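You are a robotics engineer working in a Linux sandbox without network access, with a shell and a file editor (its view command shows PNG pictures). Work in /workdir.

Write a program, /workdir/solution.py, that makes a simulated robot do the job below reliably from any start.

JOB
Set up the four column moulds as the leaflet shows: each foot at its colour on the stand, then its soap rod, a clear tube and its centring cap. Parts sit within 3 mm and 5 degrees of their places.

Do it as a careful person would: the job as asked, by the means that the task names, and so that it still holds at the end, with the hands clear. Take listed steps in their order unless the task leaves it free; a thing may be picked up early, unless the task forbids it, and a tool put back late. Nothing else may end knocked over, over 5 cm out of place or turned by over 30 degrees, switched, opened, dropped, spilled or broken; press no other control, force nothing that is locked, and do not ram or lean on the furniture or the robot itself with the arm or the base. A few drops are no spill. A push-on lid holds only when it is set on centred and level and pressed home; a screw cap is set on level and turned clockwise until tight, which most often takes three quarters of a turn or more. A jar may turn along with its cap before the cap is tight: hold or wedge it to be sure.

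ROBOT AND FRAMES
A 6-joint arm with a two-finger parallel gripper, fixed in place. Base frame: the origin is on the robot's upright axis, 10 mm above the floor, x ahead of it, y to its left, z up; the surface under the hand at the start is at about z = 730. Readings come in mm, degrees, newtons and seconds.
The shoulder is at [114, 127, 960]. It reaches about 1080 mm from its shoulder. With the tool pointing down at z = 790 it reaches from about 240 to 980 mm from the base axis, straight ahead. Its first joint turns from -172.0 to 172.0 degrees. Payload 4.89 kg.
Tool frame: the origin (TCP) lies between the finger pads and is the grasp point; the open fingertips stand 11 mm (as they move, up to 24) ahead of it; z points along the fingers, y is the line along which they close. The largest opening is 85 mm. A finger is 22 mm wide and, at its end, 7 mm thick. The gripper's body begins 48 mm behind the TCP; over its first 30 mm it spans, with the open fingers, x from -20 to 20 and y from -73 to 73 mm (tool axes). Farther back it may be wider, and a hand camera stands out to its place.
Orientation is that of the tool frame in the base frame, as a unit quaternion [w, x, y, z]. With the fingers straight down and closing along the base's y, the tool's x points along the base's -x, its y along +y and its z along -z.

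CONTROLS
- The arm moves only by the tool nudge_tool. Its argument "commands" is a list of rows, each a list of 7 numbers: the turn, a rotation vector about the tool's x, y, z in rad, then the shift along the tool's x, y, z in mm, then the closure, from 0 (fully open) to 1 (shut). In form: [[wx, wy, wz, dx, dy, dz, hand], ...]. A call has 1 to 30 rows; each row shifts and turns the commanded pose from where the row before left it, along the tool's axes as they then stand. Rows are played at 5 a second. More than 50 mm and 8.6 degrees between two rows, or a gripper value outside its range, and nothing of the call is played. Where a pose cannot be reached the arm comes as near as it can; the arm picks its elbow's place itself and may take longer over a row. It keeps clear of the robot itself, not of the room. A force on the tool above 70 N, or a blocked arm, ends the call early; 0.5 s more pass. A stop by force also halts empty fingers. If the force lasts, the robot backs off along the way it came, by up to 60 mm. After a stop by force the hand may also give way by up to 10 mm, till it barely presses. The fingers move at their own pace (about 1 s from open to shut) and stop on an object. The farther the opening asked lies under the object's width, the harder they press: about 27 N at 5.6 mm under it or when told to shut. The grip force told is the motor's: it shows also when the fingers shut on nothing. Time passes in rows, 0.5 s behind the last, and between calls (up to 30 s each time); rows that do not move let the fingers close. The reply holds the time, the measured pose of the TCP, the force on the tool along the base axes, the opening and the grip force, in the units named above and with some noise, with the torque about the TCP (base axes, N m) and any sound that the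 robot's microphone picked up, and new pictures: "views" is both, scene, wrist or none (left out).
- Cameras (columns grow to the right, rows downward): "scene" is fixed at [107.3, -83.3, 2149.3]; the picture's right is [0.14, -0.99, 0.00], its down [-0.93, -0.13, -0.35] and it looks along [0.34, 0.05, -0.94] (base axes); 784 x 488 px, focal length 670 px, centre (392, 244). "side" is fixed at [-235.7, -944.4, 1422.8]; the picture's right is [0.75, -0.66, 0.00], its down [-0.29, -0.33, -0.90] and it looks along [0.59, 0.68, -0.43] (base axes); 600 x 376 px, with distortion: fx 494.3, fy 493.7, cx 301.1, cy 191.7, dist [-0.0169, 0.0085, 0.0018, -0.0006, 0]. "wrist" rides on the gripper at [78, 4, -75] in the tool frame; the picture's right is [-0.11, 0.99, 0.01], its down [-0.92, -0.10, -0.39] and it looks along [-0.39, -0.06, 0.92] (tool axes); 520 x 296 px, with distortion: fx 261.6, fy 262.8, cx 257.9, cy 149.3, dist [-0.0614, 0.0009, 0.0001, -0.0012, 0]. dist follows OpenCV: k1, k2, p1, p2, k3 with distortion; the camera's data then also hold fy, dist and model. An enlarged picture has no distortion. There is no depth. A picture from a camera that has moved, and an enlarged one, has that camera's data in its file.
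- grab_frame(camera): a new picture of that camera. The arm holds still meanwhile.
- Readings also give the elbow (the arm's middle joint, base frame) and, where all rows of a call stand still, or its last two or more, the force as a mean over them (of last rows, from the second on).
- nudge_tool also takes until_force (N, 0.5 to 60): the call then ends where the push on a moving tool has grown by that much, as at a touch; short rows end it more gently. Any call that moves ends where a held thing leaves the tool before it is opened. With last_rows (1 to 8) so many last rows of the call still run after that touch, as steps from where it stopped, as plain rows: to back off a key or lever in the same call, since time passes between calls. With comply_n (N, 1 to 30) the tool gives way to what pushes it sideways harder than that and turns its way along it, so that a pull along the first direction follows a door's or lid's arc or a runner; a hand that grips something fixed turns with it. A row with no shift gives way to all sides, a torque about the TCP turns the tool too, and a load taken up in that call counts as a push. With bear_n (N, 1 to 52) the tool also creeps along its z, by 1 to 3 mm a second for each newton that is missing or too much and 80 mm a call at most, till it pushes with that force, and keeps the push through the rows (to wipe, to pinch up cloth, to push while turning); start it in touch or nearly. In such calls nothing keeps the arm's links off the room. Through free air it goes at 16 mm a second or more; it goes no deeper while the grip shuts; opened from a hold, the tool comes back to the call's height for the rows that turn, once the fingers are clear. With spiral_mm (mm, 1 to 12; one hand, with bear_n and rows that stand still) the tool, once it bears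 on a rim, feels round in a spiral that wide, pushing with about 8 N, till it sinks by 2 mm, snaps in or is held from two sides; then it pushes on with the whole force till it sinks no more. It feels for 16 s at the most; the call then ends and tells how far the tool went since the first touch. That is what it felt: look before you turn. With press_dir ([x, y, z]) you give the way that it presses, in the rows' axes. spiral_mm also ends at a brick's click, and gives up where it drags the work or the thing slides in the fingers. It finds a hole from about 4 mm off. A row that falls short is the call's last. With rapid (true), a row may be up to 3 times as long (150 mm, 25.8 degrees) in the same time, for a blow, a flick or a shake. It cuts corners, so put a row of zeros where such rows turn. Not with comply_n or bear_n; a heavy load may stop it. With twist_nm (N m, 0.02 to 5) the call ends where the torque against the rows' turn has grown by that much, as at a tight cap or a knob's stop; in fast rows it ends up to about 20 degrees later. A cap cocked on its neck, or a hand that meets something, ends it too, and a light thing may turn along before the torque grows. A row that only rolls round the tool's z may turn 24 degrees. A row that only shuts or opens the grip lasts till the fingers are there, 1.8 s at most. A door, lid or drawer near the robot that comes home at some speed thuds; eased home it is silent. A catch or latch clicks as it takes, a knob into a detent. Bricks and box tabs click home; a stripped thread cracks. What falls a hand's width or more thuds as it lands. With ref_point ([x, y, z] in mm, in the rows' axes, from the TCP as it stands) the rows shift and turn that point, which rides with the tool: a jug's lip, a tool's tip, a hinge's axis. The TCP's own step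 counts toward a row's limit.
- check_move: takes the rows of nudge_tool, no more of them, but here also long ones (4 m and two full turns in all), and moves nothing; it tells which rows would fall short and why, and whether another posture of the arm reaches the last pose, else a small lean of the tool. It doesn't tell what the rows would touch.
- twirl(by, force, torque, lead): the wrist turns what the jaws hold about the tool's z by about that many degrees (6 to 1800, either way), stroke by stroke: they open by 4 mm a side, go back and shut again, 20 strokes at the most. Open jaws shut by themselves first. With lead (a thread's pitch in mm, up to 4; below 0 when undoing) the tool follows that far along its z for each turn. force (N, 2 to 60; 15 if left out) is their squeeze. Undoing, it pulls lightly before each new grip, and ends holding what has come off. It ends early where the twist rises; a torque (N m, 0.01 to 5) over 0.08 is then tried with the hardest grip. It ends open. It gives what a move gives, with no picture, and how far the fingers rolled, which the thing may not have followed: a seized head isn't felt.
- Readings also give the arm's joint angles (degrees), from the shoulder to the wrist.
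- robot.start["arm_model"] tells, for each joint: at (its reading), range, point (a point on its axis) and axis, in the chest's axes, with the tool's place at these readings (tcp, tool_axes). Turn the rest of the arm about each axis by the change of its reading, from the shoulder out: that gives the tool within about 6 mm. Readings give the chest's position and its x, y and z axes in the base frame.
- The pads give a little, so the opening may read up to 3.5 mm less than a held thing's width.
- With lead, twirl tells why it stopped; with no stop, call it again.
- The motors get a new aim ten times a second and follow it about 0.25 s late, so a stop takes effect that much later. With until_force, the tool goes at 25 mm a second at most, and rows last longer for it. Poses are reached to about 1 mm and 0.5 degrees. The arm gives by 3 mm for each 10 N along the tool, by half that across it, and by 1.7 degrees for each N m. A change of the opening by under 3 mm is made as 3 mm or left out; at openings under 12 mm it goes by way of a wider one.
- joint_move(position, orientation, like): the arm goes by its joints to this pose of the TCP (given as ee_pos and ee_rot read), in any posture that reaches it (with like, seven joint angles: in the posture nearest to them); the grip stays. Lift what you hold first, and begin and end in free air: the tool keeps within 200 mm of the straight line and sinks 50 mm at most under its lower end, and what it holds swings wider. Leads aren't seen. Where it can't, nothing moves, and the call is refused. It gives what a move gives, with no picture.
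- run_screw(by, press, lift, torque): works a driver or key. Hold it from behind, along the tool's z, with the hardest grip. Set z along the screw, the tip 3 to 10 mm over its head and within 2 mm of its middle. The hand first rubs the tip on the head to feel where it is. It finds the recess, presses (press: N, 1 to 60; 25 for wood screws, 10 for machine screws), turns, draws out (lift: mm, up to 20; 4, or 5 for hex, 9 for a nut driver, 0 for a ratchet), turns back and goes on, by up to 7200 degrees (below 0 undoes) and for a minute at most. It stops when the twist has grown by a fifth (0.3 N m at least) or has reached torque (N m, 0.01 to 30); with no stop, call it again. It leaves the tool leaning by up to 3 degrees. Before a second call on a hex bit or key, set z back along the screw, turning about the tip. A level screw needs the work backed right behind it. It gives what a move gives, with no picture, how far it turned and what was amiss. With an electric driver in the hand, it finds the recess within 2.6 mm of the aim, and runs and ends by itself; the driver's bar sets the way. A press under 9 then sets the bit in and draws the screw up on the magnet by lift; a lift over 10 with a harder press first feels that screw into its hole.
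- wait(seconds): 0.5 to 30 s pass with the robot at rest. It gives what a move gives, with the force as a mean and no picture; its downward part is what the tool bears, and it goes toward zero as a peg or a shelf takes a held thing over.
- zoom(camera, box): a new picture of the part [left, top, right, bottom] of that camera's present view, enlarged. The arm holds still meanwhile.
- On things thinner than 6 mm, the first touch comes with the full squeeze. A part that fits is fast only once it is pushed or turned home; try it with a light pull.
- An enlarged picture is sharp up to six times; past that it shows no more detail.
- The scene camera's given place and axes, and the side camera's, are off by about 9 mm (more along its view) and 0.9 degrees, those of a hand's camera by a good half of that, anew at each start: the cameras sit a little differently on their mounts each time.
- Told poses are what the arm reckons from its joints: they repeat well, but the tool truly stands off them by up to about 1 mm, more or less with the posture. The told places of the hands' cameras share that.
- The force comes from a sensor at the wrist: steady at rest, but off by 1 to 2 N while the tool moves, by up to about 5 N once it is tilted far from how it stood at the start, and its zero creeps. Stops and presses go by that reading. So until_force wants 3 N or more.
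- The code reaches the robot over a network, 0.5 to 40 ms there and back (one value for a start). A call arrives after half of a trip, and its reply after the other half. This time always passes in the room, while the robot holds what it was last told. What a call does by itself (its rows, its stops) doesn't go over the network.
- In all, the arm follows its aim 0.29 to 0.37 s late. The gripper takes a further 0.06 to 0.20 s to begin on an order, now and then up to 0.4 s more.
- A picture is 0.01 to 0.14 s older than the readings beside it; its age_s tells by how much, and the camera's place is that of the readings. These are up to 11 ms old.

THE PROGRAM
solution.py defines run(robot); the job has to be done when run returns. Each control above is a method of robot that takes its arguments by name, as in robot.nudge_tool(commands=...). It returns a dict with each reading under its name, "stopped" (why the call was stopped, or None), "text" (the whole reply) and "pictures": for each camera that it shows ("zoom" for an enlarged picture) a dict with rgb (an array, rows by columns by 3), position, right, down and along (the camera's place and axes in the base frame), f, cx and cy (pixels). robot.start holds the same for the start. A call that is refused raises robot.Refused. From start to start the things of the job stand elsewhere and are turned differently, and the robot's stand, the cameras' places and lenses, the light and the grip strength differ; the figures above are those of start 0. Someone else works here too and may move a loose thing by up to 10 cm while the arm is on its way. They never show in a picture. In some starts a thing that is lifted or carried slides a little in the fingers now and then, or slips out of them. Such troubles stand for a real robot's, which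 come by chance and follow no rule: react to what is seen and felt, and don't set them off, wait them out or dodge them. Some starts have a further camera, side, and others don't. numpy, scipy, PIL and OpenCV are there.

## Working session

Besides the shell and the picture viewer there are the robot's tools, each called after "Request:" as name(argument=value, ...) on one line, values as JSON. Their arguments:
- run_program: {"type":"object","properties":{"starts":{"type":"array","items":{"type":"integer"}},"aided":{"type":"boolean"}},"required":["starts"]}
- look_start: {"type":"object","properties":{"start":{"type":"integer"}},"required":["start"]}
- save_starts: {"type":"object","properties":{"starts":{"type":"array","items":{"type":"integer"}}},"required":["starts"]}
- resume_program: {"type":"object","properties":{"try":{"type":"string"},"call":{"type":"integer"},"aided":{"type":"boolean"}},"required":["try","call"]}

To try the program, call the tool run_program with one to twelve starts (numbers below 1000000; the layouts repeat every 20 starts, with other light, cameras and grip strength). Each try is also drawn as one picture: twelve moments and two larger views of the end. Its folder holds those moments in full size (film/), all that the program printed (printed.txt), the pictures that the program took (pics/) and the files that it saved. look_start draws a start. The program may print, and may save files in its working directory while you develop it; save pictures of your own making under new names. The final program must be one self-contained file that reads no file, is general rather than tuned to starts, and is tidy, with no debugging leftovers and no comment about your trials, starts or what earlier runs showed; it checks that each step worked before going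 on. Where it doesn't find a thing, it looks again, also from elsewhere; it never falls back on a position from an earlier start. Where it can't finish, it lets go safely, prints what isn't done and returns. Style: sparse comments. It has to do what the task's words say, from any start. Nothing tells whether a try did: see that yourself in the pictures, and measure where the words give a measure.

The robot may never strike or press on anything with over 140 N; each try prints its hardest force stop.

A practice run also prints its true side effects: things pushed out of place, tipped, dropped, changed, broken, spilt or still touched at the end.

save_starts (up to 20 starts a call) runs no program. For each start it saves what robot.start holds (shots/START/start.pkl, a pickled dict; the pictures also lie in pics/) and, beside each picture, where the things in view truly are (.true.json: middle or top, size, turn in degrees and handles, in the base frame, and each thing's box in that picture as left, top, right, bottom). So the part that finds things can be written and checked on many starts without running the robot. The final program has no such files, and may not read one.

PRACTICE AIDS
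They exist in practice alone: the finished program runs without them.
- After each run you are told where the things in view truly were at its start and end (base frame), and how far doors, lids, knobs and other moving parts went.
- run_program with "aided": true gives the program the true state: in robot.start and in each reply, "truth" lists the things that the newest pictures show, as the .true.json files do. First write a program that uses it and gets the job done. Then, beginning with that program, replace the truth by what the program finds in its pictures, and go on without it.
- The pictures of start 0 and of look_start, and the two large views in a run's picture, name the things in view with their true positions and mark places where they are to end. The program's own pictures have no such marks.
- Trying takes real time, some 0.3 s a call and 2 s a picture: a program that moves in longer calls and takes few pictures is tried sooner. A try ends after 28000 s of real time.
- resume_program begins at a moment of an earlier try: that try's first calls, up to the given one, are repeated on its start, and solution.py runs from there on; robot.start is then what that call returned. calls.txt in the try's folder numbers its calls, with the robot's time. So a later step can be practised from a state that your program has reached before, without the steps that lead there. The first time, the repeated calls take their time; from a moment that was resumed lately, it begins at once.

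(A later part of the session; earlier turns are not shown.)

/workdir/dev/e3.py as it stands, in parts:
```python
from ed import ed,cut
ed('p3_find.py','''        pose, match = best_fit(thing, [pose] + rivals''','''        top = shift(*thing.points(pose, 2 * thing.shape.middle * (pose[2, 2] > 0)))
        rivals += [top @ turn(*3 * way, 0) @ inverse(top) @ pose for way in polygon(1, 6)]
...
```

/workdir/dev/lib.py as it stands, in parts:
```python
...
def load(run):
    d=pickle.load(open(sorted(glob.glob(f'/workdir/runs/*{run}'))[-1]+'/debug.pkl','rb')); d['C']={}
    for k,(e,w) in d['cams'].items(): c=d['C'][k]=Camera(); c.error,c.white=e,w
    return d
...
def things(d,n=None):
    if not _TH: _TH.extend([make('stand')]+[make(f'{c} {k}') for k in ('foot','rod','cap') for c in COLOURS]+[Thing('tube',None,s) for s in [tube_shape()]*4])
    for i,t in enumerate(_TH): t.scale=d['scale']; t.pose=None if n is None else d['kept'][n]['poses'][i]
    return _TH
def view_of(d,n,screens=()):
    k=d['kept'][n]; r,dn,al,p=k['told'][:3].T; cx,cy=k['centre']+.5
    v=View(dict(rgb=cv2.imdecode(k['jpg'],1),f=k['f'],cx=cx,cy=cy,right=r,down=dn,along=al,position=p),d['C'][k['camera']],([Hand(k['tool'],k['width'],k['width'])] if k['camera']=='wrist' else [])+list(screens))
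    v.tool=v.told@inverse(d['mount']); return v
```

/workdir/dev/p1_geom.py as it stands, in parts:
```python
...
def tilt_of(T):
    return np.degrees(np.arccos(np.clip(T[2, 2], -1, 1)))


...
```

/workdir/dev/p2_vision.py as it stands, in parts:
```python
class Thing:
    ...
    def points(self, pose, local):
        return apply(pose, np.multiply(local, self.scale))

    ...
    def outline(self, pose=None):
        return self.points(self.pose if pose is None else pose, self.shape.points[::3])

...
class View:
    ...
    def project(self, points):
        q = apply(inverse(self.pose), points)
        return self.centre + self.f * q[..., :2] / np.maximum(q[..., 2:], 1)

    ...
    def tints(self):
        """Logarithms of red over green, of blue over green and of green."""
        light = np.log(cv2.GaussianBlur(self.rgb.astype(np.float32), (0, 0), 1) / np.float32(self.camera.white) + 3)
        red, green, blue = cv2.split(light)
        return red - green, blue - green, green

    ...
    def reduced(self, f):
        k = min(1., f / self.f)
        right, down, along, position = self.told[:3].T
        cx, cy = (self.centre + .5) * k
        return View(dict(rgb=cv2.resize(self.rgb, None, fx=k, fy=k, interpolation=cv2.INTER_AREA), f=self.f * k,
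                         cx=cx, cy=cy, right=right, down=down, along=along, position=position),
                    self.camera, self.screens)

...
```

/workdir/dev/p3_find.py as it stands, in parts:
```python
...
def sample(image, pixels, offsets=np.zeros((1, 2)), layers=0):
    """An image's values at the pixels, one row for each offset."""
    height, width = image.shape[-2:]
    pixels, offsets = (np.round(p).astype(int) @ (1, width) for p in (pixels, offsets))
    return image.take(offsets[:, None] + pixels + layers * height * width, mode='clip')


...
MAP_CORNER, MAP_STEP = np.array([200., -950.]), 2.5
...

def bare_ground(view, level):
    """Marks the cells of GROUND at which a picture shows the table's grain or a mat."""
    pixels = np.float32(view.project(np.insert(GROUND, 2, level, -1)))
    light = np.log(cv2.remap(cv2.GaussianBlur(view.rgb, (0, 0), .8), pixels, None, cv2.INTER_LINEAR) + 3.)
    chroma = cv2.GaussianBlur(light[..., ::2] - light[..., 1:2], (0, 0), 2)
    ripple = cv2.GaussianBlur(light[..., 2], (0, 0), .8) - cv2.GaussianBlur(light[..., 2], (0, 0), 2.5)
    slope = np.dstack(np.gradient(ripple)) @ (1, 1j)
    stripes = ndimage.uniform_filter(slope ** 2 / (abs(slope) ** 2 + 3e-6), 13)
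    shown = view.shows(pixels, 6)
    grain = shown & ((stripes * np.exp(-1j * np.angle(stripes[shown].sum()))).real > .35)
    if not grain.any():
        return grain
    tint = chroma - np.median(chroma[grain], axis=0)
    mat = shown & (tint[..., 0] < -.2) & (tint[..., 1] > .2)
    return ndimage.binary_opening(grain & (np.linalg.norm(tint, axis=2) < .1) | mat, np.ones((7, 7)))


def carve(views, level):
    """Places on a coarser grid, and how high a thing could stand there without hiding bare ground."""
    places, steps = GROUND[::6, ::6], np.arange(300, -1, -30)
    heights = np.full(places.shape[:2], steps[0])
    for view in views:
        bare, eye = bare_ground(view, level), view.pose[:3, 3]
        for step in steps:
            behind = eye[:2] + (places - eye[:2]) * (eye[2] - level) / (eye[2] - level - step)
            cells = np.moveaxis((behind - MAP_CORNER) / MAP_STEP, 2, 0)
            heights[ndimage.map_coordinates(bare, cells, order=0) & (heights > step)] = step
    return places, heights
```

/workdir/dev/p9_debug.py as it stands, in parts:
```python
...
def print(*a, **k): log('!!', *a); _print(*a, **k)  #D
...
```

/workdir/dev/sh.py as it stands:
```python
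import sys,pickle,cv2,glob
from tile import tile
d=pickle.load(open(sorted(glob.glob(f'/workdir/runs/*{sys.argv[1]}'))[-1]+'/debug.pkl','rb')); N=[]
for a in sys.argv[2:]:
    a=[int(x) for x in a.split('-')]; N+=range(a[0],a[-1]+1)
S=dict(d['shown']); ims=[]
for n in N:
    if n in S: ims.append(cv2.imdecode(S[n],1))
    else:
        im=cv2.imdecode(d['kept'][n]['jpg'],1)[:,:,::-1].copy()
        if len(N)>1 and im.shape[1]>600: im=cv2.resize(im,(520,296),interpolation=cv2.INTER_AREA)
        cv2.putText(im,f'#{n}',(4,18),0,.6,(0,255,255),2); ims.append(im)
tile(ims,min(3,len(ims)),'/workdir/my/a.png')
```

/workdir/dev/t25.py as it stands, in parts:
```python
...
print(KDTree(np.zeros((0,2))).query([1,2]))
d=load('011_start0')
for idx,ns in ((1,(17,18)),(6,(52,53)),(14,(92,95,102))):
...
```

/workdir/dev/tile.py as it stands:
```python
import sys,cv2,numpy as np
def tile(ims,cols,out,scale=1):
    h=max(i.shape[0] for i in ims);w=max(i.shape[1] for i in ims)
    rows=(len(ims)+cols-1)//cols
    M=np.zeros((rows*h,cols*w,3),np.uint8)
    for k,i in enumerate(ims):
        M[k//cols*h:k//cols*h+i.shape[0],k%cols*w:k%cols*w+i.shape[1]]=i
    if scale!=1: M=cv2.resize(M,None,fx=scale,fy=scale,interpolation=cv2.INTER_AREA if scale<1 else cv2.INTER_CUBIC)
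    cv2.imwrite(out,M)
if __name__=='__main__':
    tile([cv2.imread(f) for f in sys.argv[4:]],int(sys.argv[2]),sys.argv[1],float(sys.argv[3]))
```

```bash
cd /workdir; grep -A40 -m1 'TESTDROP yellow rod' runs/012_start7/log.txt; echo; grep -A45 -m1 'TESTDROP red foot' runs/012_start12/log.txt
```

```text
337 TESTDROP yellow rod [ 523.4 -322.8  940.1]
341 !! yellow column: the yellow rod left the fingers
344 == rod 0
348   confirm yellow foot 0.64 [1.0] [ 0.3 -0.5  1.6] #56 t0.6 ERR [-0.4 -0.1  1.2] 0.6
350   spot yellow rod 0.10 #57 t6.7 ERR [-30.8  73.6  31.2] -8.0
350   spot yellow rod 0.08 #57 t2.3 ERR [-18.1 -35.1  35.0] -17.6
350   spot yellow rod 0.07 #57 t0.9 ERR [ 2.0 29.3 31.8] -17.6
350   spot yellow rod 0.05 #57 t1.8 ERR [-24.6  44.7  34.1] -5.1
350   spot yellow rod 0.05 #57 t1.6 ERR [-6.2 -9.6 33.8] -5.3
350   spot yellow rod 0.66 #57 t79.9 ERR [-0.9  0.2  0.3] 33.5
369   examine yellow rod 0.69 #60 t77.2 ERR [-1.0  0.3  1.1] 35.4
369   plan cost 154.4 lean 26 60 w 24.1
386   hover 0.72 [ 0.2 -0.0 -0.7] #61 t77.3 ERR [-0.8  0.2  0.4] 35.4
391    stop row 10: the force on the tool chan [547.7, -224.6, 790.1] [0.9, -0.3, 1.0] 40.8
391 !! yellow column: the fingers did not get down to the yellow rod
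393 == rod 0
404   examine yellow rod 0.72 #64 t77.5 ERR [-1.1  0.2 -0.2] 35.5
404   plan cost 174.4 lean 26 60 w 24.1
424   hover 0.71 [ 0.1 -0.1 -0.6] #65 t77.5 ERR [-1.0  0.2 -0.8] 35.6
430    stop row 10: the force on the tool chan [547.7, -224.6, 790.2] [1.5, -0.5, 1.1] 40.8
430 !! yellow column: the fingers did not get down to the yellow rod
432 == rod 0
442   examine yellow rod 0.73 #68 t77.4 ERR [-0.9  0.3  0.4] 35.3
442   plan cost 177.2 lean 22 60 w 24.1
462   hover 0.77 [0.0 0.1 0.1] #69 t77.3 ERR [-0.9  0.3  0.6] 35.3
468    stop row 11: the force on the tool chan [545.2, -224.0, 788.0] [2.7, 0.7, 1.8] 40.8
468 !! yellow column: the fingers did not get down to the yellow rod
470 == rod 0
480   examine yellow rod 0.67 #72 t77.4 ERR [-1.0  0.2  0.4] 35.8
480   plan cost 181.0 lean 27 60 w 24.1
502   hover 0.71 [ 0.2 -0.1 -1.0] #73 t77.5 ERR [-0.8  0.1 -0.6] 35.8
507    stop row 10: the force on the tool chan [548.6, -224.7, 790.3] [1.2, -0.3, 0.3] 40.8
507 !! yellow column: the fingers did not get down to the yellow rod
509 == rod 0
519   examine yellow rod 0.73 #76 t77.4 ERR [-0.9  0.3  0.5] 35.3
519   plan cost 185.3 lean 22 60 w 24.1
540   hover 0.76 [0.0 0.0 0.1] #77 t77.4 ERR [-0.9  0.4  0.7] 35.3
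545    stop row 11: the force on the tool chan [544.7, -223.7, 788.1] [2.3, 0.6, 2.0] 40.8
545 !! yellow column: the fingers did not get down to the yellow rod
547 == rod 1
550   inspect red rod 0.58 #78 t0.2 ERR [-0.1 -0.0  1.6] -0.7

157 TESTDROP red foot [517.9 174.3 908.8]
162 !! red column: the red foot left the fingers
166 == foot 1
168   spot red foot 0.27 #28 t8.4 ERR [-0.4  0.2 19.0] 88.8
168   spot red foot 0.16 #28 t8.4 ERR [220.0 232.7  10.7] 79.1
168   spot red foot 0.05 #28 t2.5 ERR [ 23.0 -26.7   5.9] 52.3
168   spot red foot 0.03 #28 t1.2 ERR [218.8 272.7   7.0] 3.2
168   spot red foot 0.02 #28 t1.3 ERR [-28.7  27.4  11.0] -2.8
168   spot red foot 0.58 #28 t167.6 ERR [-2.9 -0.9  6.9] -144.6
189   examine red foot 0.57 #31 t179.9 ERR [-0.2 -0.3  0.7] -51.4
189   plan cost 36.5 lean 30 60 w 44.0
220   hover 0.80 [ 0.1  0.1 -0.8] #32 t179.8 ERR [-0.1 -0.2 -0.1] 77.2
225    stop row 7: the force on the tool chang [533.2, 54.8, 798.8] [0.9, -1.0, 1.2] 61.6
225 !! red column: the fingers did not get down to the red foot
227 == foot 1
239   examine red foot 0.62 #35 t179.7 ERR [-0.5 -0.4  0.4] -63.0
239   plan cost 39.5 lean 30 60 w 44.0
269   hover 0.73 [ 0.0  0.0 -0.5] #36 t179.7 ERR [-0.5 -0.4 -0.1] -26.0
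276   grip 54.0 of 44.0 [2.2, -1.1, -0.2]
277 !! red column: the fingers did not close on the red foot as planned
279 == foot 1
292   examine red foot 0.54 #39 t179.8 ERR [-0.9 -0.6 -0.0] -38.5
292   plan cost 40.4 lean 30 60 w 44.0
318   hover 0.71 [-0.0  0.1  0.2] #40 t179.9 ERR [-0.9 -0.6  0.2] -81.0
325   grip 54.0 of 44.0 [0.0, -0.9, 1.3]
326 !! red column: the fingers did not close on the red foot as planned
328 == foot 1
341   examine red foot 0.56 #43 t179.9 ERR [-0.8  0.1  0.1] 49.2
341   plan cost 43.1 lean 30 60 w 44.0
365   hover 0.79 [ 0.1  0.0 -0.2] #44 t179.9 ERR [-0.7  0.1 -0.1] -179.5
372   grip 58.8 of 44.0 [-1.4, 1.6, -0.3]
373 !! red column: the fingers did not close on the red foot as planned
375 == foot 1
385   examine red foot 0.57 #47 t179.4 ERR [-0.8 -0.8  0.4] -161.6
385   plan cost 43.4 lean 31 59 w 44.0
412   hover 0.83 [ 0.1  0.1 -0.5] #48 t179.6 ERR [-0.7 -0.7 -0.0] -130.3
417    stop row 6: the force on the tool chang [552.5, 54.5, 802.4] [1.8, 0.5, -0.1] 61.6
417 !! red column: the fingers did not get down to the red foot
419 == foot 2
432   inspect purple foot 0.61 #49 t0.1 ERR [-0.5 -0.6  1.3] -0.5
432   plan cost 2.6 lean 0 0 w 44.0
450   hover 0.67 [ 0.1  0.2 -0.1] #50 t0.2 ERR [-0.4 -0.4  1.1] -0.5
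456   grip 43.5 of 44.0 [0.2, -0.6, -0.1]
458   hold 0.68 [ 0.1 -0.7  0.6] [0.2 0.2 0.1] #51 t0.1 ERR [-0.7  0.1  0.6] 0.4
464   stand 0.64 0.96 [-0.4 -0.5  0.0]
464   hold 0.68 [-0.0  0.0  0.0] [-0.0 -0.0  0.1] #53 t0.3 ERR [-0.2 -0.2  0.8] 0.2
```

```bash
cd /workdir/dev; ls -l --time-style=full-iso ../runs/012_*/{log.txt,solution.py,film.png} | cut -c30-; ls ../runs/012_start15; python3 sh.py 012_start9 17 18 19; cp ../my/a.png ../my/b1.png; python3 sh.py 012_start14 39 40 41; cp ../my/a.png ../my/b2.png; python3 sh.py 012_start12 29 30 32; cp ../my/a.png ../my/b3.png; python3 sh.py 012_start7 58 59 61; python3 -c "
import cv2,numpy as np
I=[cv2.imread(f'../my/{n}.png') for n in ('b1','b2','b3','a')]; w=min(i.shape[1] for i in I); cv2.imwrite('../my/a.png',np.vstack([i[:,:w] for i in I]))"
```

```text
469 1970-01-01 00:00:00.000000000 +0000 ../runs/012_start11/film.png
617 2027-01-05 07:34:22.734741609 +0000 ../runs/012_start11/log.txt
975 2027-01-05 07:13:20.942695492 +0000 ../runs/012_start11/solution.py
378 1970-01-01 00:00:00.000000000 +0000 ../runs/012_start12/film.png
481 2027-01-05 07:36:54.921712363 +0000 ../runs/012_start12/log.txt
975 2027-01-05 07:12:58.256677105 +0000 ../runs/012_start12/solution.py
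832 1970-01-01 00:00:00.000000000 +0000 ../runs/012_start14/film.png
938 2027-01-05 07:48:33.425682449 +0000 ../runs/012_start14/log.txt
975 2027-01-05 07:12:56.274760583 +0000 ../runs/012_start14/solution.py
975 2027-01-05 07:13:23.359622079 +0000 ../runs/012_start15/solution.py
233 1970-01-01 00:00:00.000000000 +0000 ../runs/012_start7/film.png
495 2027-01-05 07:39:29.658251910 +0000 ../runs/012_start7/log.txt
975 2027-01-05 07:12:57.589645225 +0000 ../runs/012_start7/solution.py
781 1970-01-01 00:00:00.000000000 +0000 ../runs/012_start9/film.png
358 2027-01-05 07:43:56.410400881 +0000 ../runs/012_start9/log.txt
975 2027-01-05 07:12:58.584349636 +0000 ../runs/012_start9/solution.py
pics
printed.txt
solution.py
```

View /workdir/my/a.png

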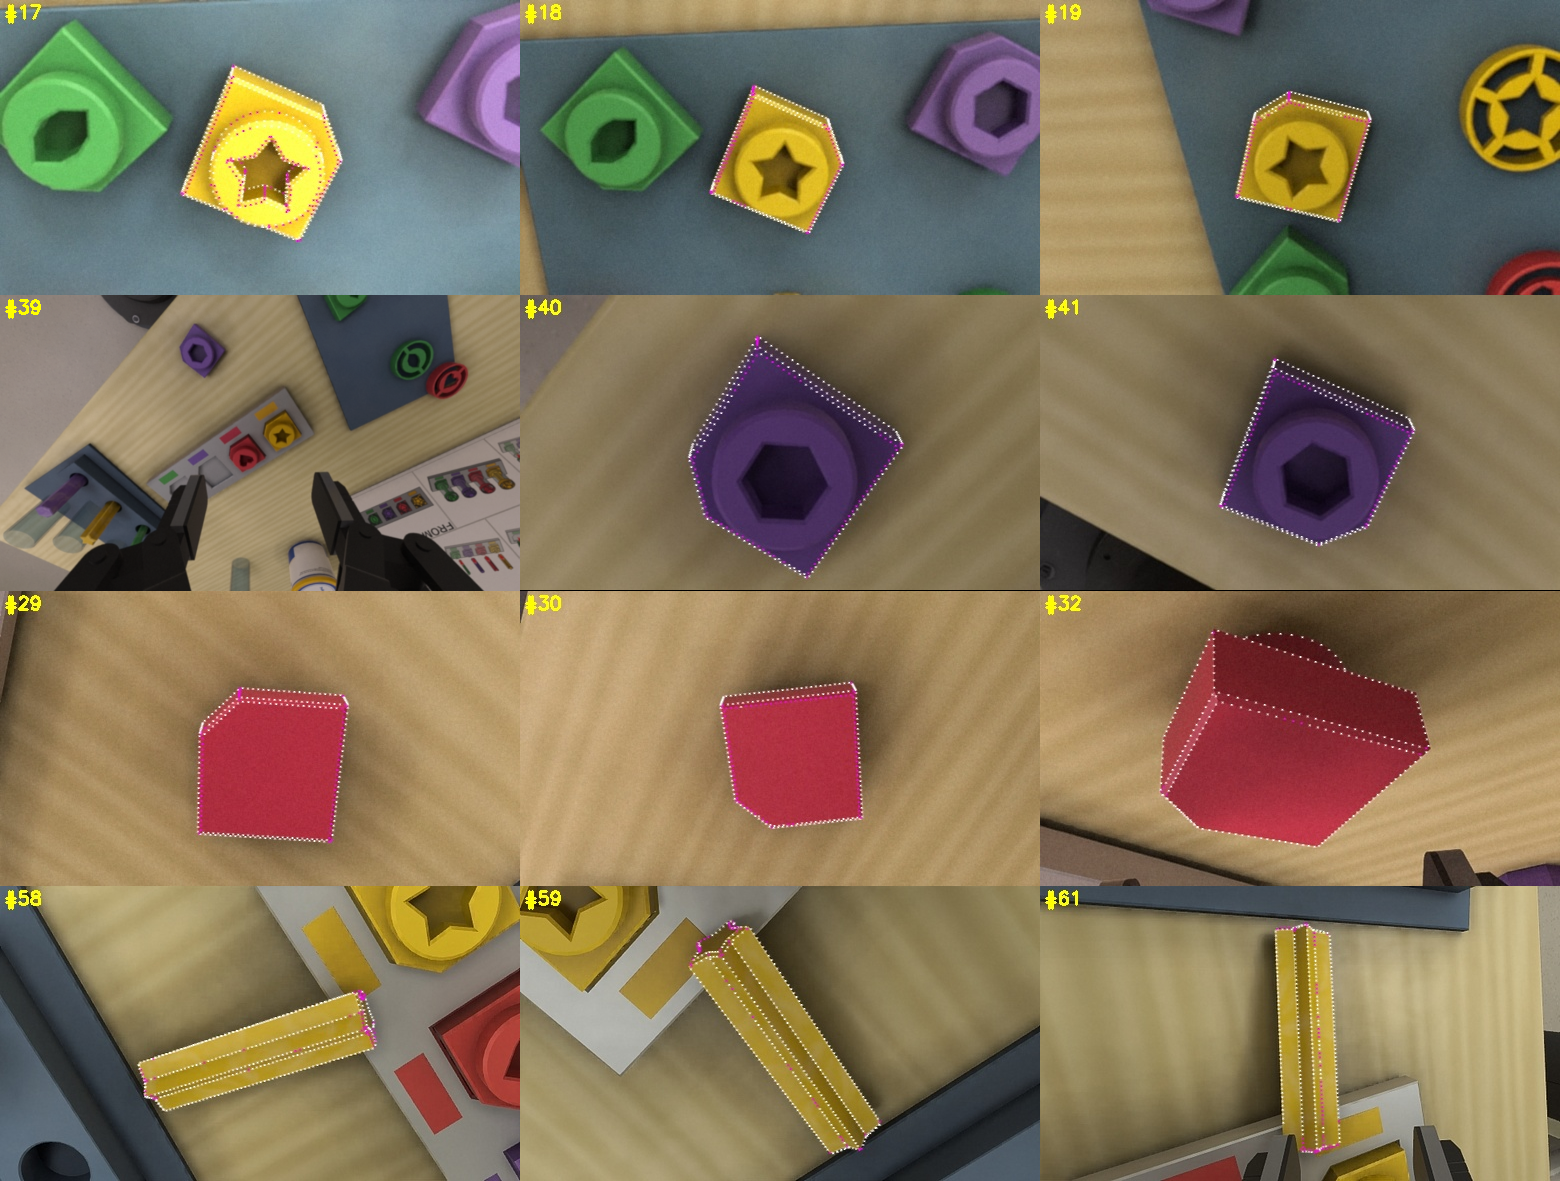

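```bash
cd /workdir/runs/012_start15; cat printed.txt; ls -l --time-style=full-iso . ; ls pics | wc -l; ls -l --time-style=full-iso pics | tail -8
```

```text
purple column: the purple foot left the fingers
red column: the red rod left the fingers
red column: the red rod does not go home
total 96
drwxr-xr-x 2 agent agent 12288 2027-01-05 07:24:56.951549278 +0000 pics
-rw-r--r-- 1 agent agent   130 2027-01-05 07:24:57.422720948 +0000 printed.txt
-rw-r--r-- 1 agent agent 77975 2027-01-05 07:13:23.359622079 +0000 solution.py
240
-rw-r--r-- 1 agent agent    199 1970-01-01 00:00:00.000000000 +0000 303_zoom.json
-rw-r--r-- 1 agent agent 232775 1970-01-01 00:00:00.000000000 +0000 303_zoom.png
-rw-r--r-- 1 agent agent    199 1970-01-01 00:00:00.000000000 +0000 304_zoom.json
-rw-r--r-- 1 agent agent 218042 1970-01-01 00:00:00.000000000 +0000 304_zoom.png
-rw-r--r-- 1 agent agent    197 1970-01-01 00:00:00.000000000 +0000 306_zoom.json
-rw-r--r-- 1 agent agent 233111 1970-01-01 00:00:00.000000000 +0000 306_zoom.png
-rw-r--r-- 1 agent agent    196 1970-01-01 00:00:00.000000000 +0000 307_zoom.json
-rw-r--r-- 1 agent agent 217011 1970-01-01 00:00:00.000000000 +0000 307_zoom.png
```

```bash
cd /workdir/dev; python3 - <<'E'
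import glob,cv2
from tile import tile
F=sorted(glob.glob('../runs/012_start15/pics/*.png'))
S=F[-34:-22]+F[-3:]
ims=[]
for f in S:
    im=cv2.resize(cv2.imread(f),(390,222)); cv2.putText(im,f[-12:-9],(4,18),0,.6,(0,255,255),2); ims.append(im)
tile(ims,4,'../my/a.png')
E
```

```text
(no output)
```

View /workdir/my/a.png

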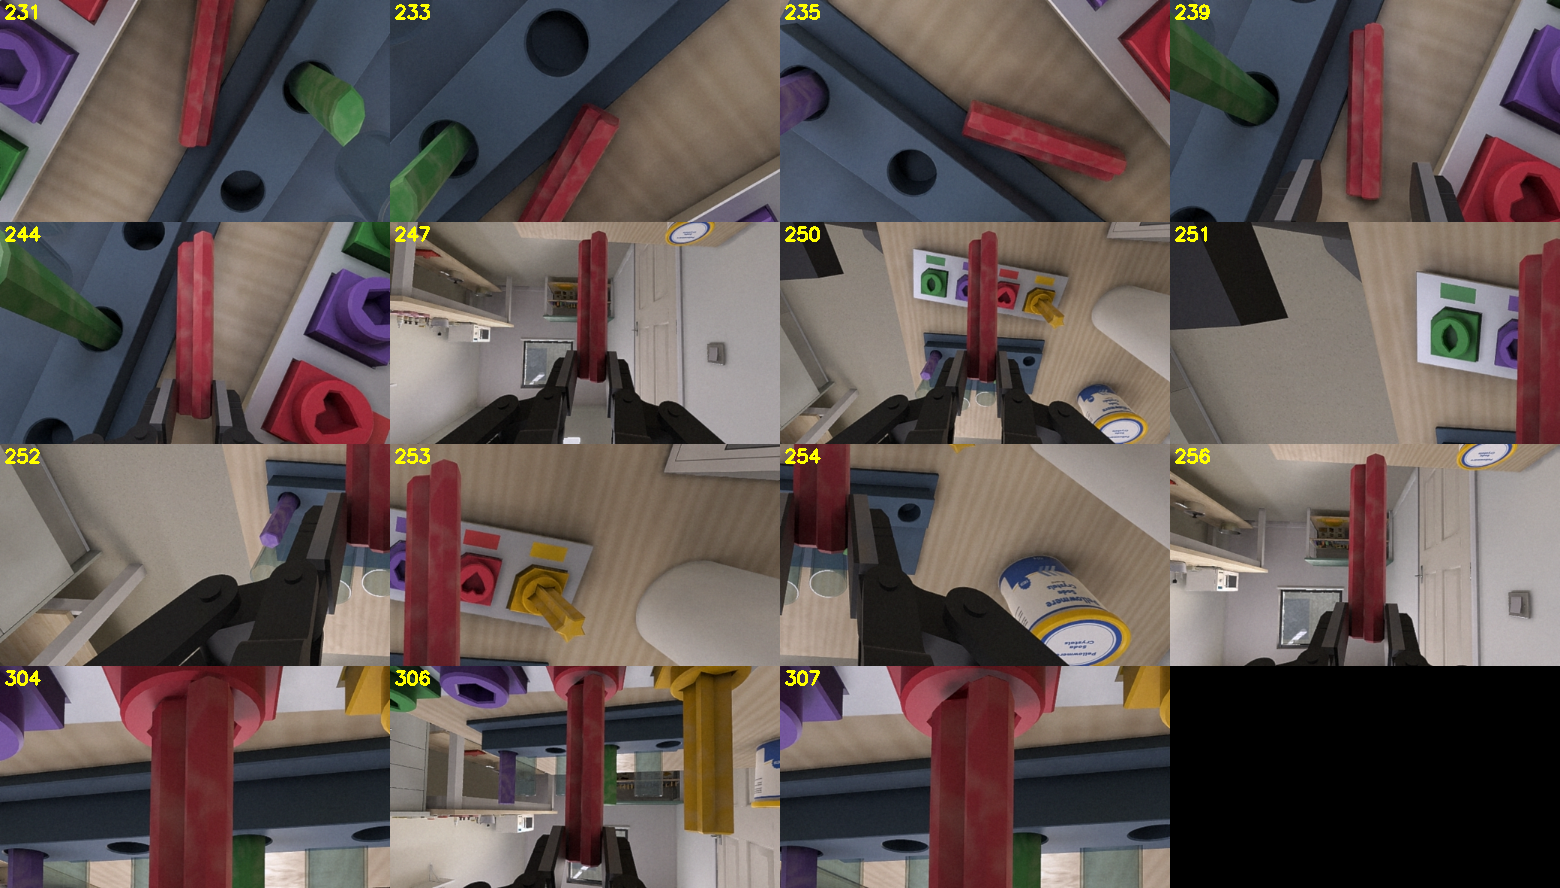

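```bash
cd /workdir/dev
cat > t26.py <<'E'
from lib import *
for run,ns,i in (('012_start9',(22,23,24),1),('012_start14',(44,45,46),3),('012_start12',(33,34,35,36),2)):
    d=load(run)
    for n in ns:
        f=things(d,n)[i]; v=view_of(d,n)
        face=v.project(f.points(f.pose,np.mgrid[-16:17:4,-16:17:4,0:1].reshape(3,-1).T))
        r=v.reduced(200); fr=r.project(f.points(f.pose,np.mgrid[-16:17:4,-16:17:4,0:1].reshape(3,-1).T))
        print(run,n,f,round(tilt_of(f.pose)),sample(v.tints[2],face).std(),sample(r.tints[2],fr).std())
import lib,inspect
src=open('p3_find.py').read(); src=src[src.index('def bare_ground'):src.index('def carve')].replace(' | mat',' & ~mat'); exec(src)
ims=[]
for run in ('012_start7','012_start9','012_start11','012_start12','012_start14','011_start0','011_start5','011_start3'):
    d=load(run); n=[i for i,k in enumerate(d['kept']) if k['camera']=='scene'][0]
    V=[view_of(d,i) for i in list(range(8))+[n]]
    B=[bare_ground(v,d['table']) for v in V]
    room=ndimage.distance_transform_edt(np.any(B,0))*MAP_STEP
    im=np.dstack([B[-1]*120,np.clip(room*2,0,255),np.any(B,0)*90]).astype(np.uint8)
    for t in things(d,n+1):
        if t.pose is not None:
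            c=((t.outline()[:,:2]-MAP_CORNER)/MAP_STEP).astype(int); im[c[:,0],c[:,1]]=255
    ims.append(cv2.resize(im[::-1,::-1],None,fx=.75,fy=.75))
tile(ims,3,'../my/a.png')
E
python3 t26.py; grep -h -A14 'TESTDROP.* \(rod\|tube\|cap\)' ../runs/012*/log.txt | grep 'TESTDROP\|plan\|examine\|inspect\|confirm tube'
```

```text
012_start9 22 yellow foot 180 0.46065295 0.4033015
012_start9 23 yellow foot 180 0.40223092 0.3323504
012_start9 24 yellow foot 180 0.4270527 0.34972128
012_start14 44 purple foot 180 0.48387522 0.4343735
012_start14 45 purple foot 180 0.4744276 0.41671494
012_start14 46 purple foot 180 0.48576826 0.41420537
012_start12 33 red foot 180 0.028018635 0.015846735
012_start12 34 red foot 180 0.038430423 0.030817615
012_start12 35 red foot 180 0.03190847 0.016673591
012_start12 36 red foot 180 0.09910879 0.09701501
303 TESTDROP yellow rod [ 568.5 -364.1  865.1]
319   inspect yellow rod 0.55 #61 t0.3 ERR [-1.3  1.2  1.8] -0.0
319   plan cost 0.8 lean 0 0 w 24.6
436 TESTDROP green rod [ 664.0 -283.7  957.9]
457   inspect green rod 0.51 #90 t2.7 ERR [-0.8 -2.9  0.2] -0.5
457   plan cost 4.1 lean 3 0 w 15.4
709 TESTDROP tube [ 461.8 -431.6  948.6]
751   inspect tube 0.41 #145 t0.3 ERR [ 0.5 -1.1 -1.7] -2.7
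945 TESTDROP green cap [724.0 161.7 914.9]
955   confirm tube 0.56 [0.9] [ 0.8  0.1 -0.7] #185 t0.3 ERR [ 0.8 -1.0 -1.6] -3.8
972   examine green cap 0.60 #189 t179.9 at [720.5 206.7 748.0] y-54.8
972   plan cost 36.4 lean 30 60 w 56.4
1065   examine green cap 0.60 #195 t90.1 at [723.2 205.8 768.0] y-138.8
1065   plan cost 27.7 lean 46 45 w 56.4
611 TESTDROP green rod [ 638.3 -281.8  980.4]
631   inspect green rod 0.54 #86 t0.3 ERR [-1.0 -0.4  1.6] -0.3
631   plan cost 2.1 lean 0 0 w 15.8
780 TESTDROP tube [ 570.3 -418.7  937.9]
797   inspect tube 0.65 #120 t0.1 ERR [-0.0 -0.1 -0.4] -7.3
797   plan cost 0.2 lean 0 0 w 51.3
897 TESTDROP purple cap [629.7 296.5 937.3]
909   confirm tube 0.56 [0.7] [ 0.3 -1.7 -0.7] #142 t0.1 ERR [-0.8 -0.5 -0.6] 4.4
916   inspect purple cap 0.57 #144 t0.3 ERR [ 0.4 -0.6 -0.3] 0.4
916   plan cost 0.3 lean 0 0 w 58.1
482 TESTDROP yellow rod [ 488.9 -235.7  865.1]
503   inspect yellow rod 0.50 #69 t0.4 ERR [-1.3  2.2  2.7] -0.4
503   plan cost 1.4 lean 0 0 w 25.2
590 TESTDROP green rod [ 567.8 -245.5  864.8]
764 TESTDROP tube [ 478.1 -303.7  886.4]
781   inspect tube 0.47 #119 t0.2 ERR [-0.3 -0.3 -1.2] 4.2
781   plan cost 0.3 lean 0 0 w 50.9
961 TESTDROP red cap [669.3 389.9 849.6]
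980   confirm tube 0.57 [1.0] [-0.8 -1.2 -0.7] #153 t0.2 at [563.1  39.5 808.7] y-2.4
1017   examine red cap 0.54 #157 t179.7 at [750.1 374.1 739.3] y-140.9
1017   plan cost 304.2 lean 30 60 w 57.7
1132   examine red cap 0.62 #163 t89.8 ERR [0.0 0.0 1.2] -27.9
1132   plan cost 100.3 lean 40 60 w 57.7
337 TESTDROP yellow rod [ 523.4 -322.8  940.1]
369   examine yellow rod 0.69 #60 t77.2 ERR [-1.0  0.3  1.1] 35.4
369   plan cost 154.4 lean 26 60 w 24.1
598 TESTDROP purple rod [ 447.6 -346.3  960.1]
617   inspect purple rod 0.59 #91 t1.9 ERR [ 0.8 -0.8  2.3] 0.9
617   plan cost 0.6 lean 2 0 w 20.6
794 TESTDROP tube [ 377.1 -484.6  951.8]
818   inspect tube 0.60 #122 t0.4 ERR [-0.0  0.2 -0.6] 7.2
818   plan cost 0.2 lean 0 0 w 48.8
1052 TESTDROP purple cap [541.6 190.8 918.0]
1063   confirm tube 0.61 [0.8] [ 0.0 -0.8 -0.6] #166 t0.2 ERR [-0.2 -0.9 -0.3] 0.0
1081   examine purple cap 0.61 #170 t179.7 ERR [0.2 0.1 0.9] -2.7
1081   plan cost 35.6 lean 30 60 w 55.3
1159   examine purple cap 0.59 #176 t90.0 ERR [-0.1 -0.3 -0.3] -19.4
1159   plan cost 21.6 lean 60 30 w 55.3
795 TESTDROP purple rod [ 525.9 -238.9  957.9]
819   inspect purple rod 0.61 #89 t0.5 ERR [0.1 2.2 3.3] -2.3
819   plan cost 0.7 lean 0 0 w 20.2
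922 TESTDROP tube [ 582.0 -355.5  950.4]
939   inspect tube 0.51 #109 t0.6 ERR [-0.0 -1.2 -2.4] -0.2
939   plan cost 0.3 lean 1 0 w 47.7
```

View /workdir/my/a.png

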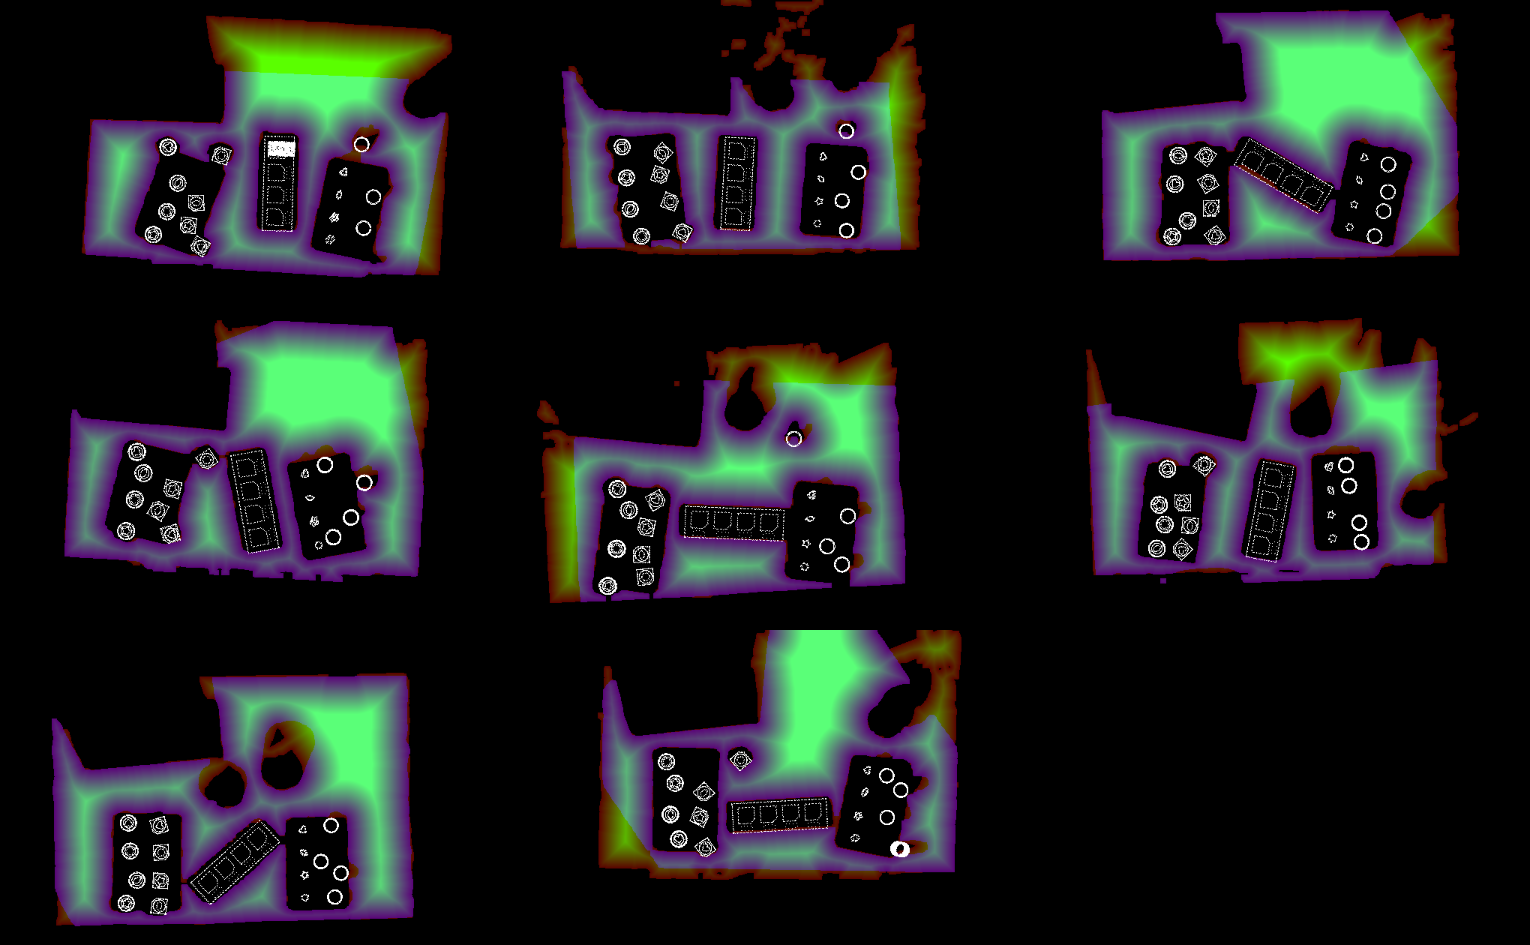

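```bash
cd /workdir; grep 'spot tube' runs/012_start7/log.txt | head -24; grep -A200 -m1 '== tube' runs/012_start7/log.txt | grep -v 'support\|push\|stand' | head -70
```

```text
65   spot tube 0.49 #16 t0.9 ERR [ 0.9 -1.6 -0.0] -6.0
65   spot tube 0.51 #16 t0.6 ERR [ 1.2 -2.0 -4.7] 4.5
65   spot tube 0.47 #16 t0.4 ERR [ 2.3 -2.7 -5.1] 2.0
65   spot tube 0.22 #16 t4.5 ERR [-3.7 -3.9 -3.4] -4.3
65   spot tube 0.21 #16 t6.8 ERR [ 83.9 294.9   9.9] 3.4
65   spot tube 0.19 #16 t9.0 ERR [-117.7  285.5    2.9] -4.5
65   spot tube 0.20 #16 t7.6 ERR [-77.1 535.8  19.5] 1.1
65   spot tube 0.19 #16 t1.4 ERR [ 179.6 -135.4    1.7] -6.2
65   spot tube 0.34 #16 t88.0 ERR [-94.4 267.7 -21.6] -3.2
65   spot tube 0.40 #16 t84.0 ERR [-13.2 266.1 -29.3] 7.4
65   spot tube 0.31 #16 t88.0 ERR [ 34.7 278.4 -30.1] 2.4
65   spot tube 0.34 #16 t92.2 ERR [112.6 275.9 -32.0] 1.5
65   spot tube 0.23 #16 t83.5 ERR [ 14.8 193.6 -37.2] 5.5
700   spot tube 0.16 #110 t8.2 ERR [-113.7  271.9   11.7] -6.3
700   spot tube 0.17 #110 t9.3 ERR [-16.8 275.0  -4.1] -5.8
700   spot tube 0.17 #110 t0.3 ERR [ -5.6 245.9 -16.9] -2.8
700   spot tube 0.16 #110 t6.0 ERR [48.1  3.7  4.7] -2.4
700   spot tube 0.04 #110 t3.4 ERR [ 84.1 496.1   0.5] 6.0
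700   spot tube 0.00 #110 t102.4 ERR [193.6 329.2 -17.0] -5.2
700   spot tube 0.20 #110 t87.0 ERR [-82.1  81.1   2.5] 0.4
700   spot tube 0.32 #110 t87.9 ERR [ -4.7 266.8   2.6] 7.5
700   spot tube 0.27 #110 t101.9 ERR [-84.3  65.2  -3.0] 2.9
700   spot tube 0.21 #110 t81.6 ERR [ 15.2 -32.2 -15.7] 5.5
764   spot tube 0.46 #117 t11.2 ERR [-0.1 -0.4  0.3] -7.4
681 == tube 1
693   examine tube 0.11 #109 t42.6 ERR [  2.4 273.6  -7.8] 1.3
700   spot tube 0.16 #110 t8.2 ERR [-113.7  271.9   11.7] -6.3
700   spot tube 0.17 #110 t9.3 ERR [-16.8 275.0  -4.1] -5.8
700   spot tube 0.17 #110 t0.3 ERR [ -5.6 245.9 -16.9] -2.8
700   spot tube 0.16 #110 t6.0 ERR [48.1  3.7  4.7] -2.4
700   spot tube 0.04 #110 t3.4 ERR [ 84.1 496.1   0.5] 6.0
700   spot tube 0.00 #110 t102.4 ERR [193.6 329.2 -17.0] -5.2
700   spot tube 0.20 #110 t87.0 ERR [-82.1  81.1   2.5] 0.4
700   spot tube 0.32 #110 t87.9 ERR [ -4.7 266.8   2.6] 7.5
700   spot tube 0.27 #110 t101.9 ERR [-84.3  65.2  -3.0] 2.9
700   spot tube 0.21 #110 t81.6 ERR [ 15.2 -32.2 -15.7] 5.5
738   examine tube 0.15 #113 t87.6 ERR [  7.4 265.1 -32.3] -3.7
755   examine tube 0.15 #116 t88.9 ERR [-98.4  61.9 -11.6] -0.2
764   spot tube 0.46 #117 t11.2 ERR [-0.1 -0.4  0.3] -7.4
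768   inspect tube 0.64 #118 t11.8 ERR [ 0.5 -0.2 -0.3] 6.8
768   plan cost 1.1 lean 12 0 w 48.8
784   hover 0.53 [-0.2  0.1 -0.1] #119 t11.7 ERR [ 0.3 -0.1 -0.4] 6.3
791   grip 48.0 of 48.8 [-0.1, 0.1, 2.5]
793   hold 0.50 [-0.1  0.8 -0.3] [ 0.2 -0.0  0.1] #120 t11.5 ERR [-0.4  0.6  0.4] 5.2
794 TESTDROP tube [ 377.1 -484.6  951.8]
798 !! red column: the tube left the fingers
802 == tube 1
813   confirm red rod 0.63 [0.7] [ 1.4 -0.7  1.1] #121 t0.5 ERR [-0.0 -0.5  0.9] 0.1
818   inspect tube 0.60 #122 t0.4 ERR [-0.0  0.2 -0.6] 7.2
818   plan cost 0.2 lean 0 0 w 48.8
824   hover 0.53 [ 0.1 -0.0  0.1] #123 t0.3 ERR [ 0.1  0.1 -0.4] 6.7
830   grip 48.0 of 48.8 [-0.2, -0.9, -0.3]
832   hold 0.46 [-0.4  0.4 -0.2] [-0.3 -0.2 -0.5] #124 t0.5 ERR [0.5 0.5 0.5] 7.2
836   hold 0.51 [ 0.2 -0.2 -0.1] [ 0.3  0.1 -0.2] #126 t0.2 ERR [-0.2 -0.9  0.2] -7.5
838   hold 0.52 [ 0.2 -0.0 -0.1] [ 0.0  0.0 -0.6] #128 t0.3 ERR [ 0.4 -0.8  0.7] -7.3
844   hold 0.51 [-0.1  0.2  0.0] [-0.2 -0.0  0.1] #130 t0.4 ERR [-0.7  0.1  0.2] -6.9
852   confirm tube 0.58 [0.9] [ 0.2 -0.4  0.0] #131 t0.2 ERR [-0.2 -0.3  0.3] -6.6
852 == tube 2
857   inspect tube 0.69 #132 t0.1 ERR [-0.6 -0.6  0.0] 6.7
857   plan cost 0.0 lean 0 0 w 48.8
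862   hover 0.06 [ 0.0 -0.0 -0.1] #133 t0.0 ERR [-57.5  15.4  -0.1] 7.2
862 !! purple column: the tube is no longer where it was
864 == tube 2
867   inspect tube 0.58 #134 t0.3 ERR [ 0.1 -0.2 -0.7] -2.9
867   plan cost 0.2 lean 0 0 w 48.8
872   hover 0.62 [-0.3  0.4  0.7] #135 t0.4 ERR [-0.2  0.2 -0.0] 0.4
879   grip 48.0 of 48.8 [-0.2, -0.6, -0.1]
880   hold 0.55 [ 0.3 -0.4  0.1] [0.1 0.1 0.0] #136 t0.4 ERR [-0.6 -0.3  0.3] 0.3
885   hold 0.50 [-0.2 -0.1  0.0] [ 0.1 -0.1  0.3] #138 t0.1 ERR [-0.4 -0.7  0.7] -0.1
887   hold 0.53 [ 0.1  0.0 -0.0] [-0.0  0.0  0.1] #140 t0.1 ERR [0.0 0.0 0.4] -0.7
892   hold 0.52 [-0.1 -0.0  0.2] [-0.1  0.1 -0.6] #142 t0.2 ERR [0.3 0.2 0.7] -0.1
897    stop row 12: the force on the tool chan [674.9, -171.5, 850.0] [-0.2, -0.4, 0.4] 48.0
901   confirm tube 0.56 [0.8] [ 0.2 -0.6 -0.3] #143 t0.2 ERR [-0.0 -0.7  0.0] 0.5
901 == tube 3
904   spot tube 0.47 #144 t0.8 ERR [ 0.4 -0.9 -0.1] -3.5
916   inspect tube 0.68 #145 t0.1 ERR [-0.3 -0.7 -0.1] 5.6
916   plan cost 4.3 lean 15 15 w 48.8
933   hover 0.58 [-0.1  0.1  0.1] #146 t0.1 ERR [-0.3 -0.6 -0.1] -4.2
939   grip 48.4 of 48.8 [1.9, 0.0, 0.8]
941   hold 0.53 [-0.3  0.7 -0.3] [-0.6 -0.3 -1.4] #147 t0.5 ERR [ 0.3 -0.6  0.6] -2.7
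945   hold 0.54 [-0.0 -0.2  0.0] [ 0.1 -0.0  0.0] #149 t0.1 ERR [ 0.1 -0.2 -0.0] -2.8
953   hold 0.50 [ 0.1  0.0 -0.1] [ 0.0 -0.1  0.3] #151 t0.1 ERR [ 0.1 -0.3  1.0] -3.2
958   hold 0.49 [ 1.8 -0.1 -0.5] [0.3 0.3 0.2] #153 t0.3 ERR [-0.6  0.3  0.8] 1.1
963    stop row 12: the force on the tool chan [749.6, -173.5, 848.5] [0.8, -0.2, 1.2] 48.0
967   confirm tube 0.57 [1.0] [ 0.1 -0.8 -0.1] #154 t0.2 ERR [ 0.2 -0.1  0.2] 0.6
967 == cap 1
976   inspect red cap 0.60 #155 t9.2 ERR [ 0.5 -0.4 -0.9] 0.8
976   plan cost 3.4 lean 7 15 w 55.3
993   hover 0.67 [-0.5  0.0  1.9] #156 t9.6 ERR [ 0.0 -0.3  1.0] 0.8
1000   grip 54.8 of 55.3 [0.5, -0.5, 0.1]
1001   hold 0.65 [-0.3  0.4  0.3] [-0.5  0.1 -0.3] #157 t9.5 ERR [-0.2 -0.1  0.3] 0.1
1009   hold 0.66 [ 0.0  0.1 -0.1] [0.0 0.2 0.2] #159 t0.3 ERR [ 0.0 -0.2  1.2] 0.2
1018   hold 0.67 [-0.0 -0.0  0.0] [0.1 0.1 0.3] #161 t0.4 ERR [-0.2  0.4  0.8] -0.0
1024    stop row 14: the force on the tool chan [606.9, -167.8, 866.6] [0.1, -1.4, -0.2] 54.8
```

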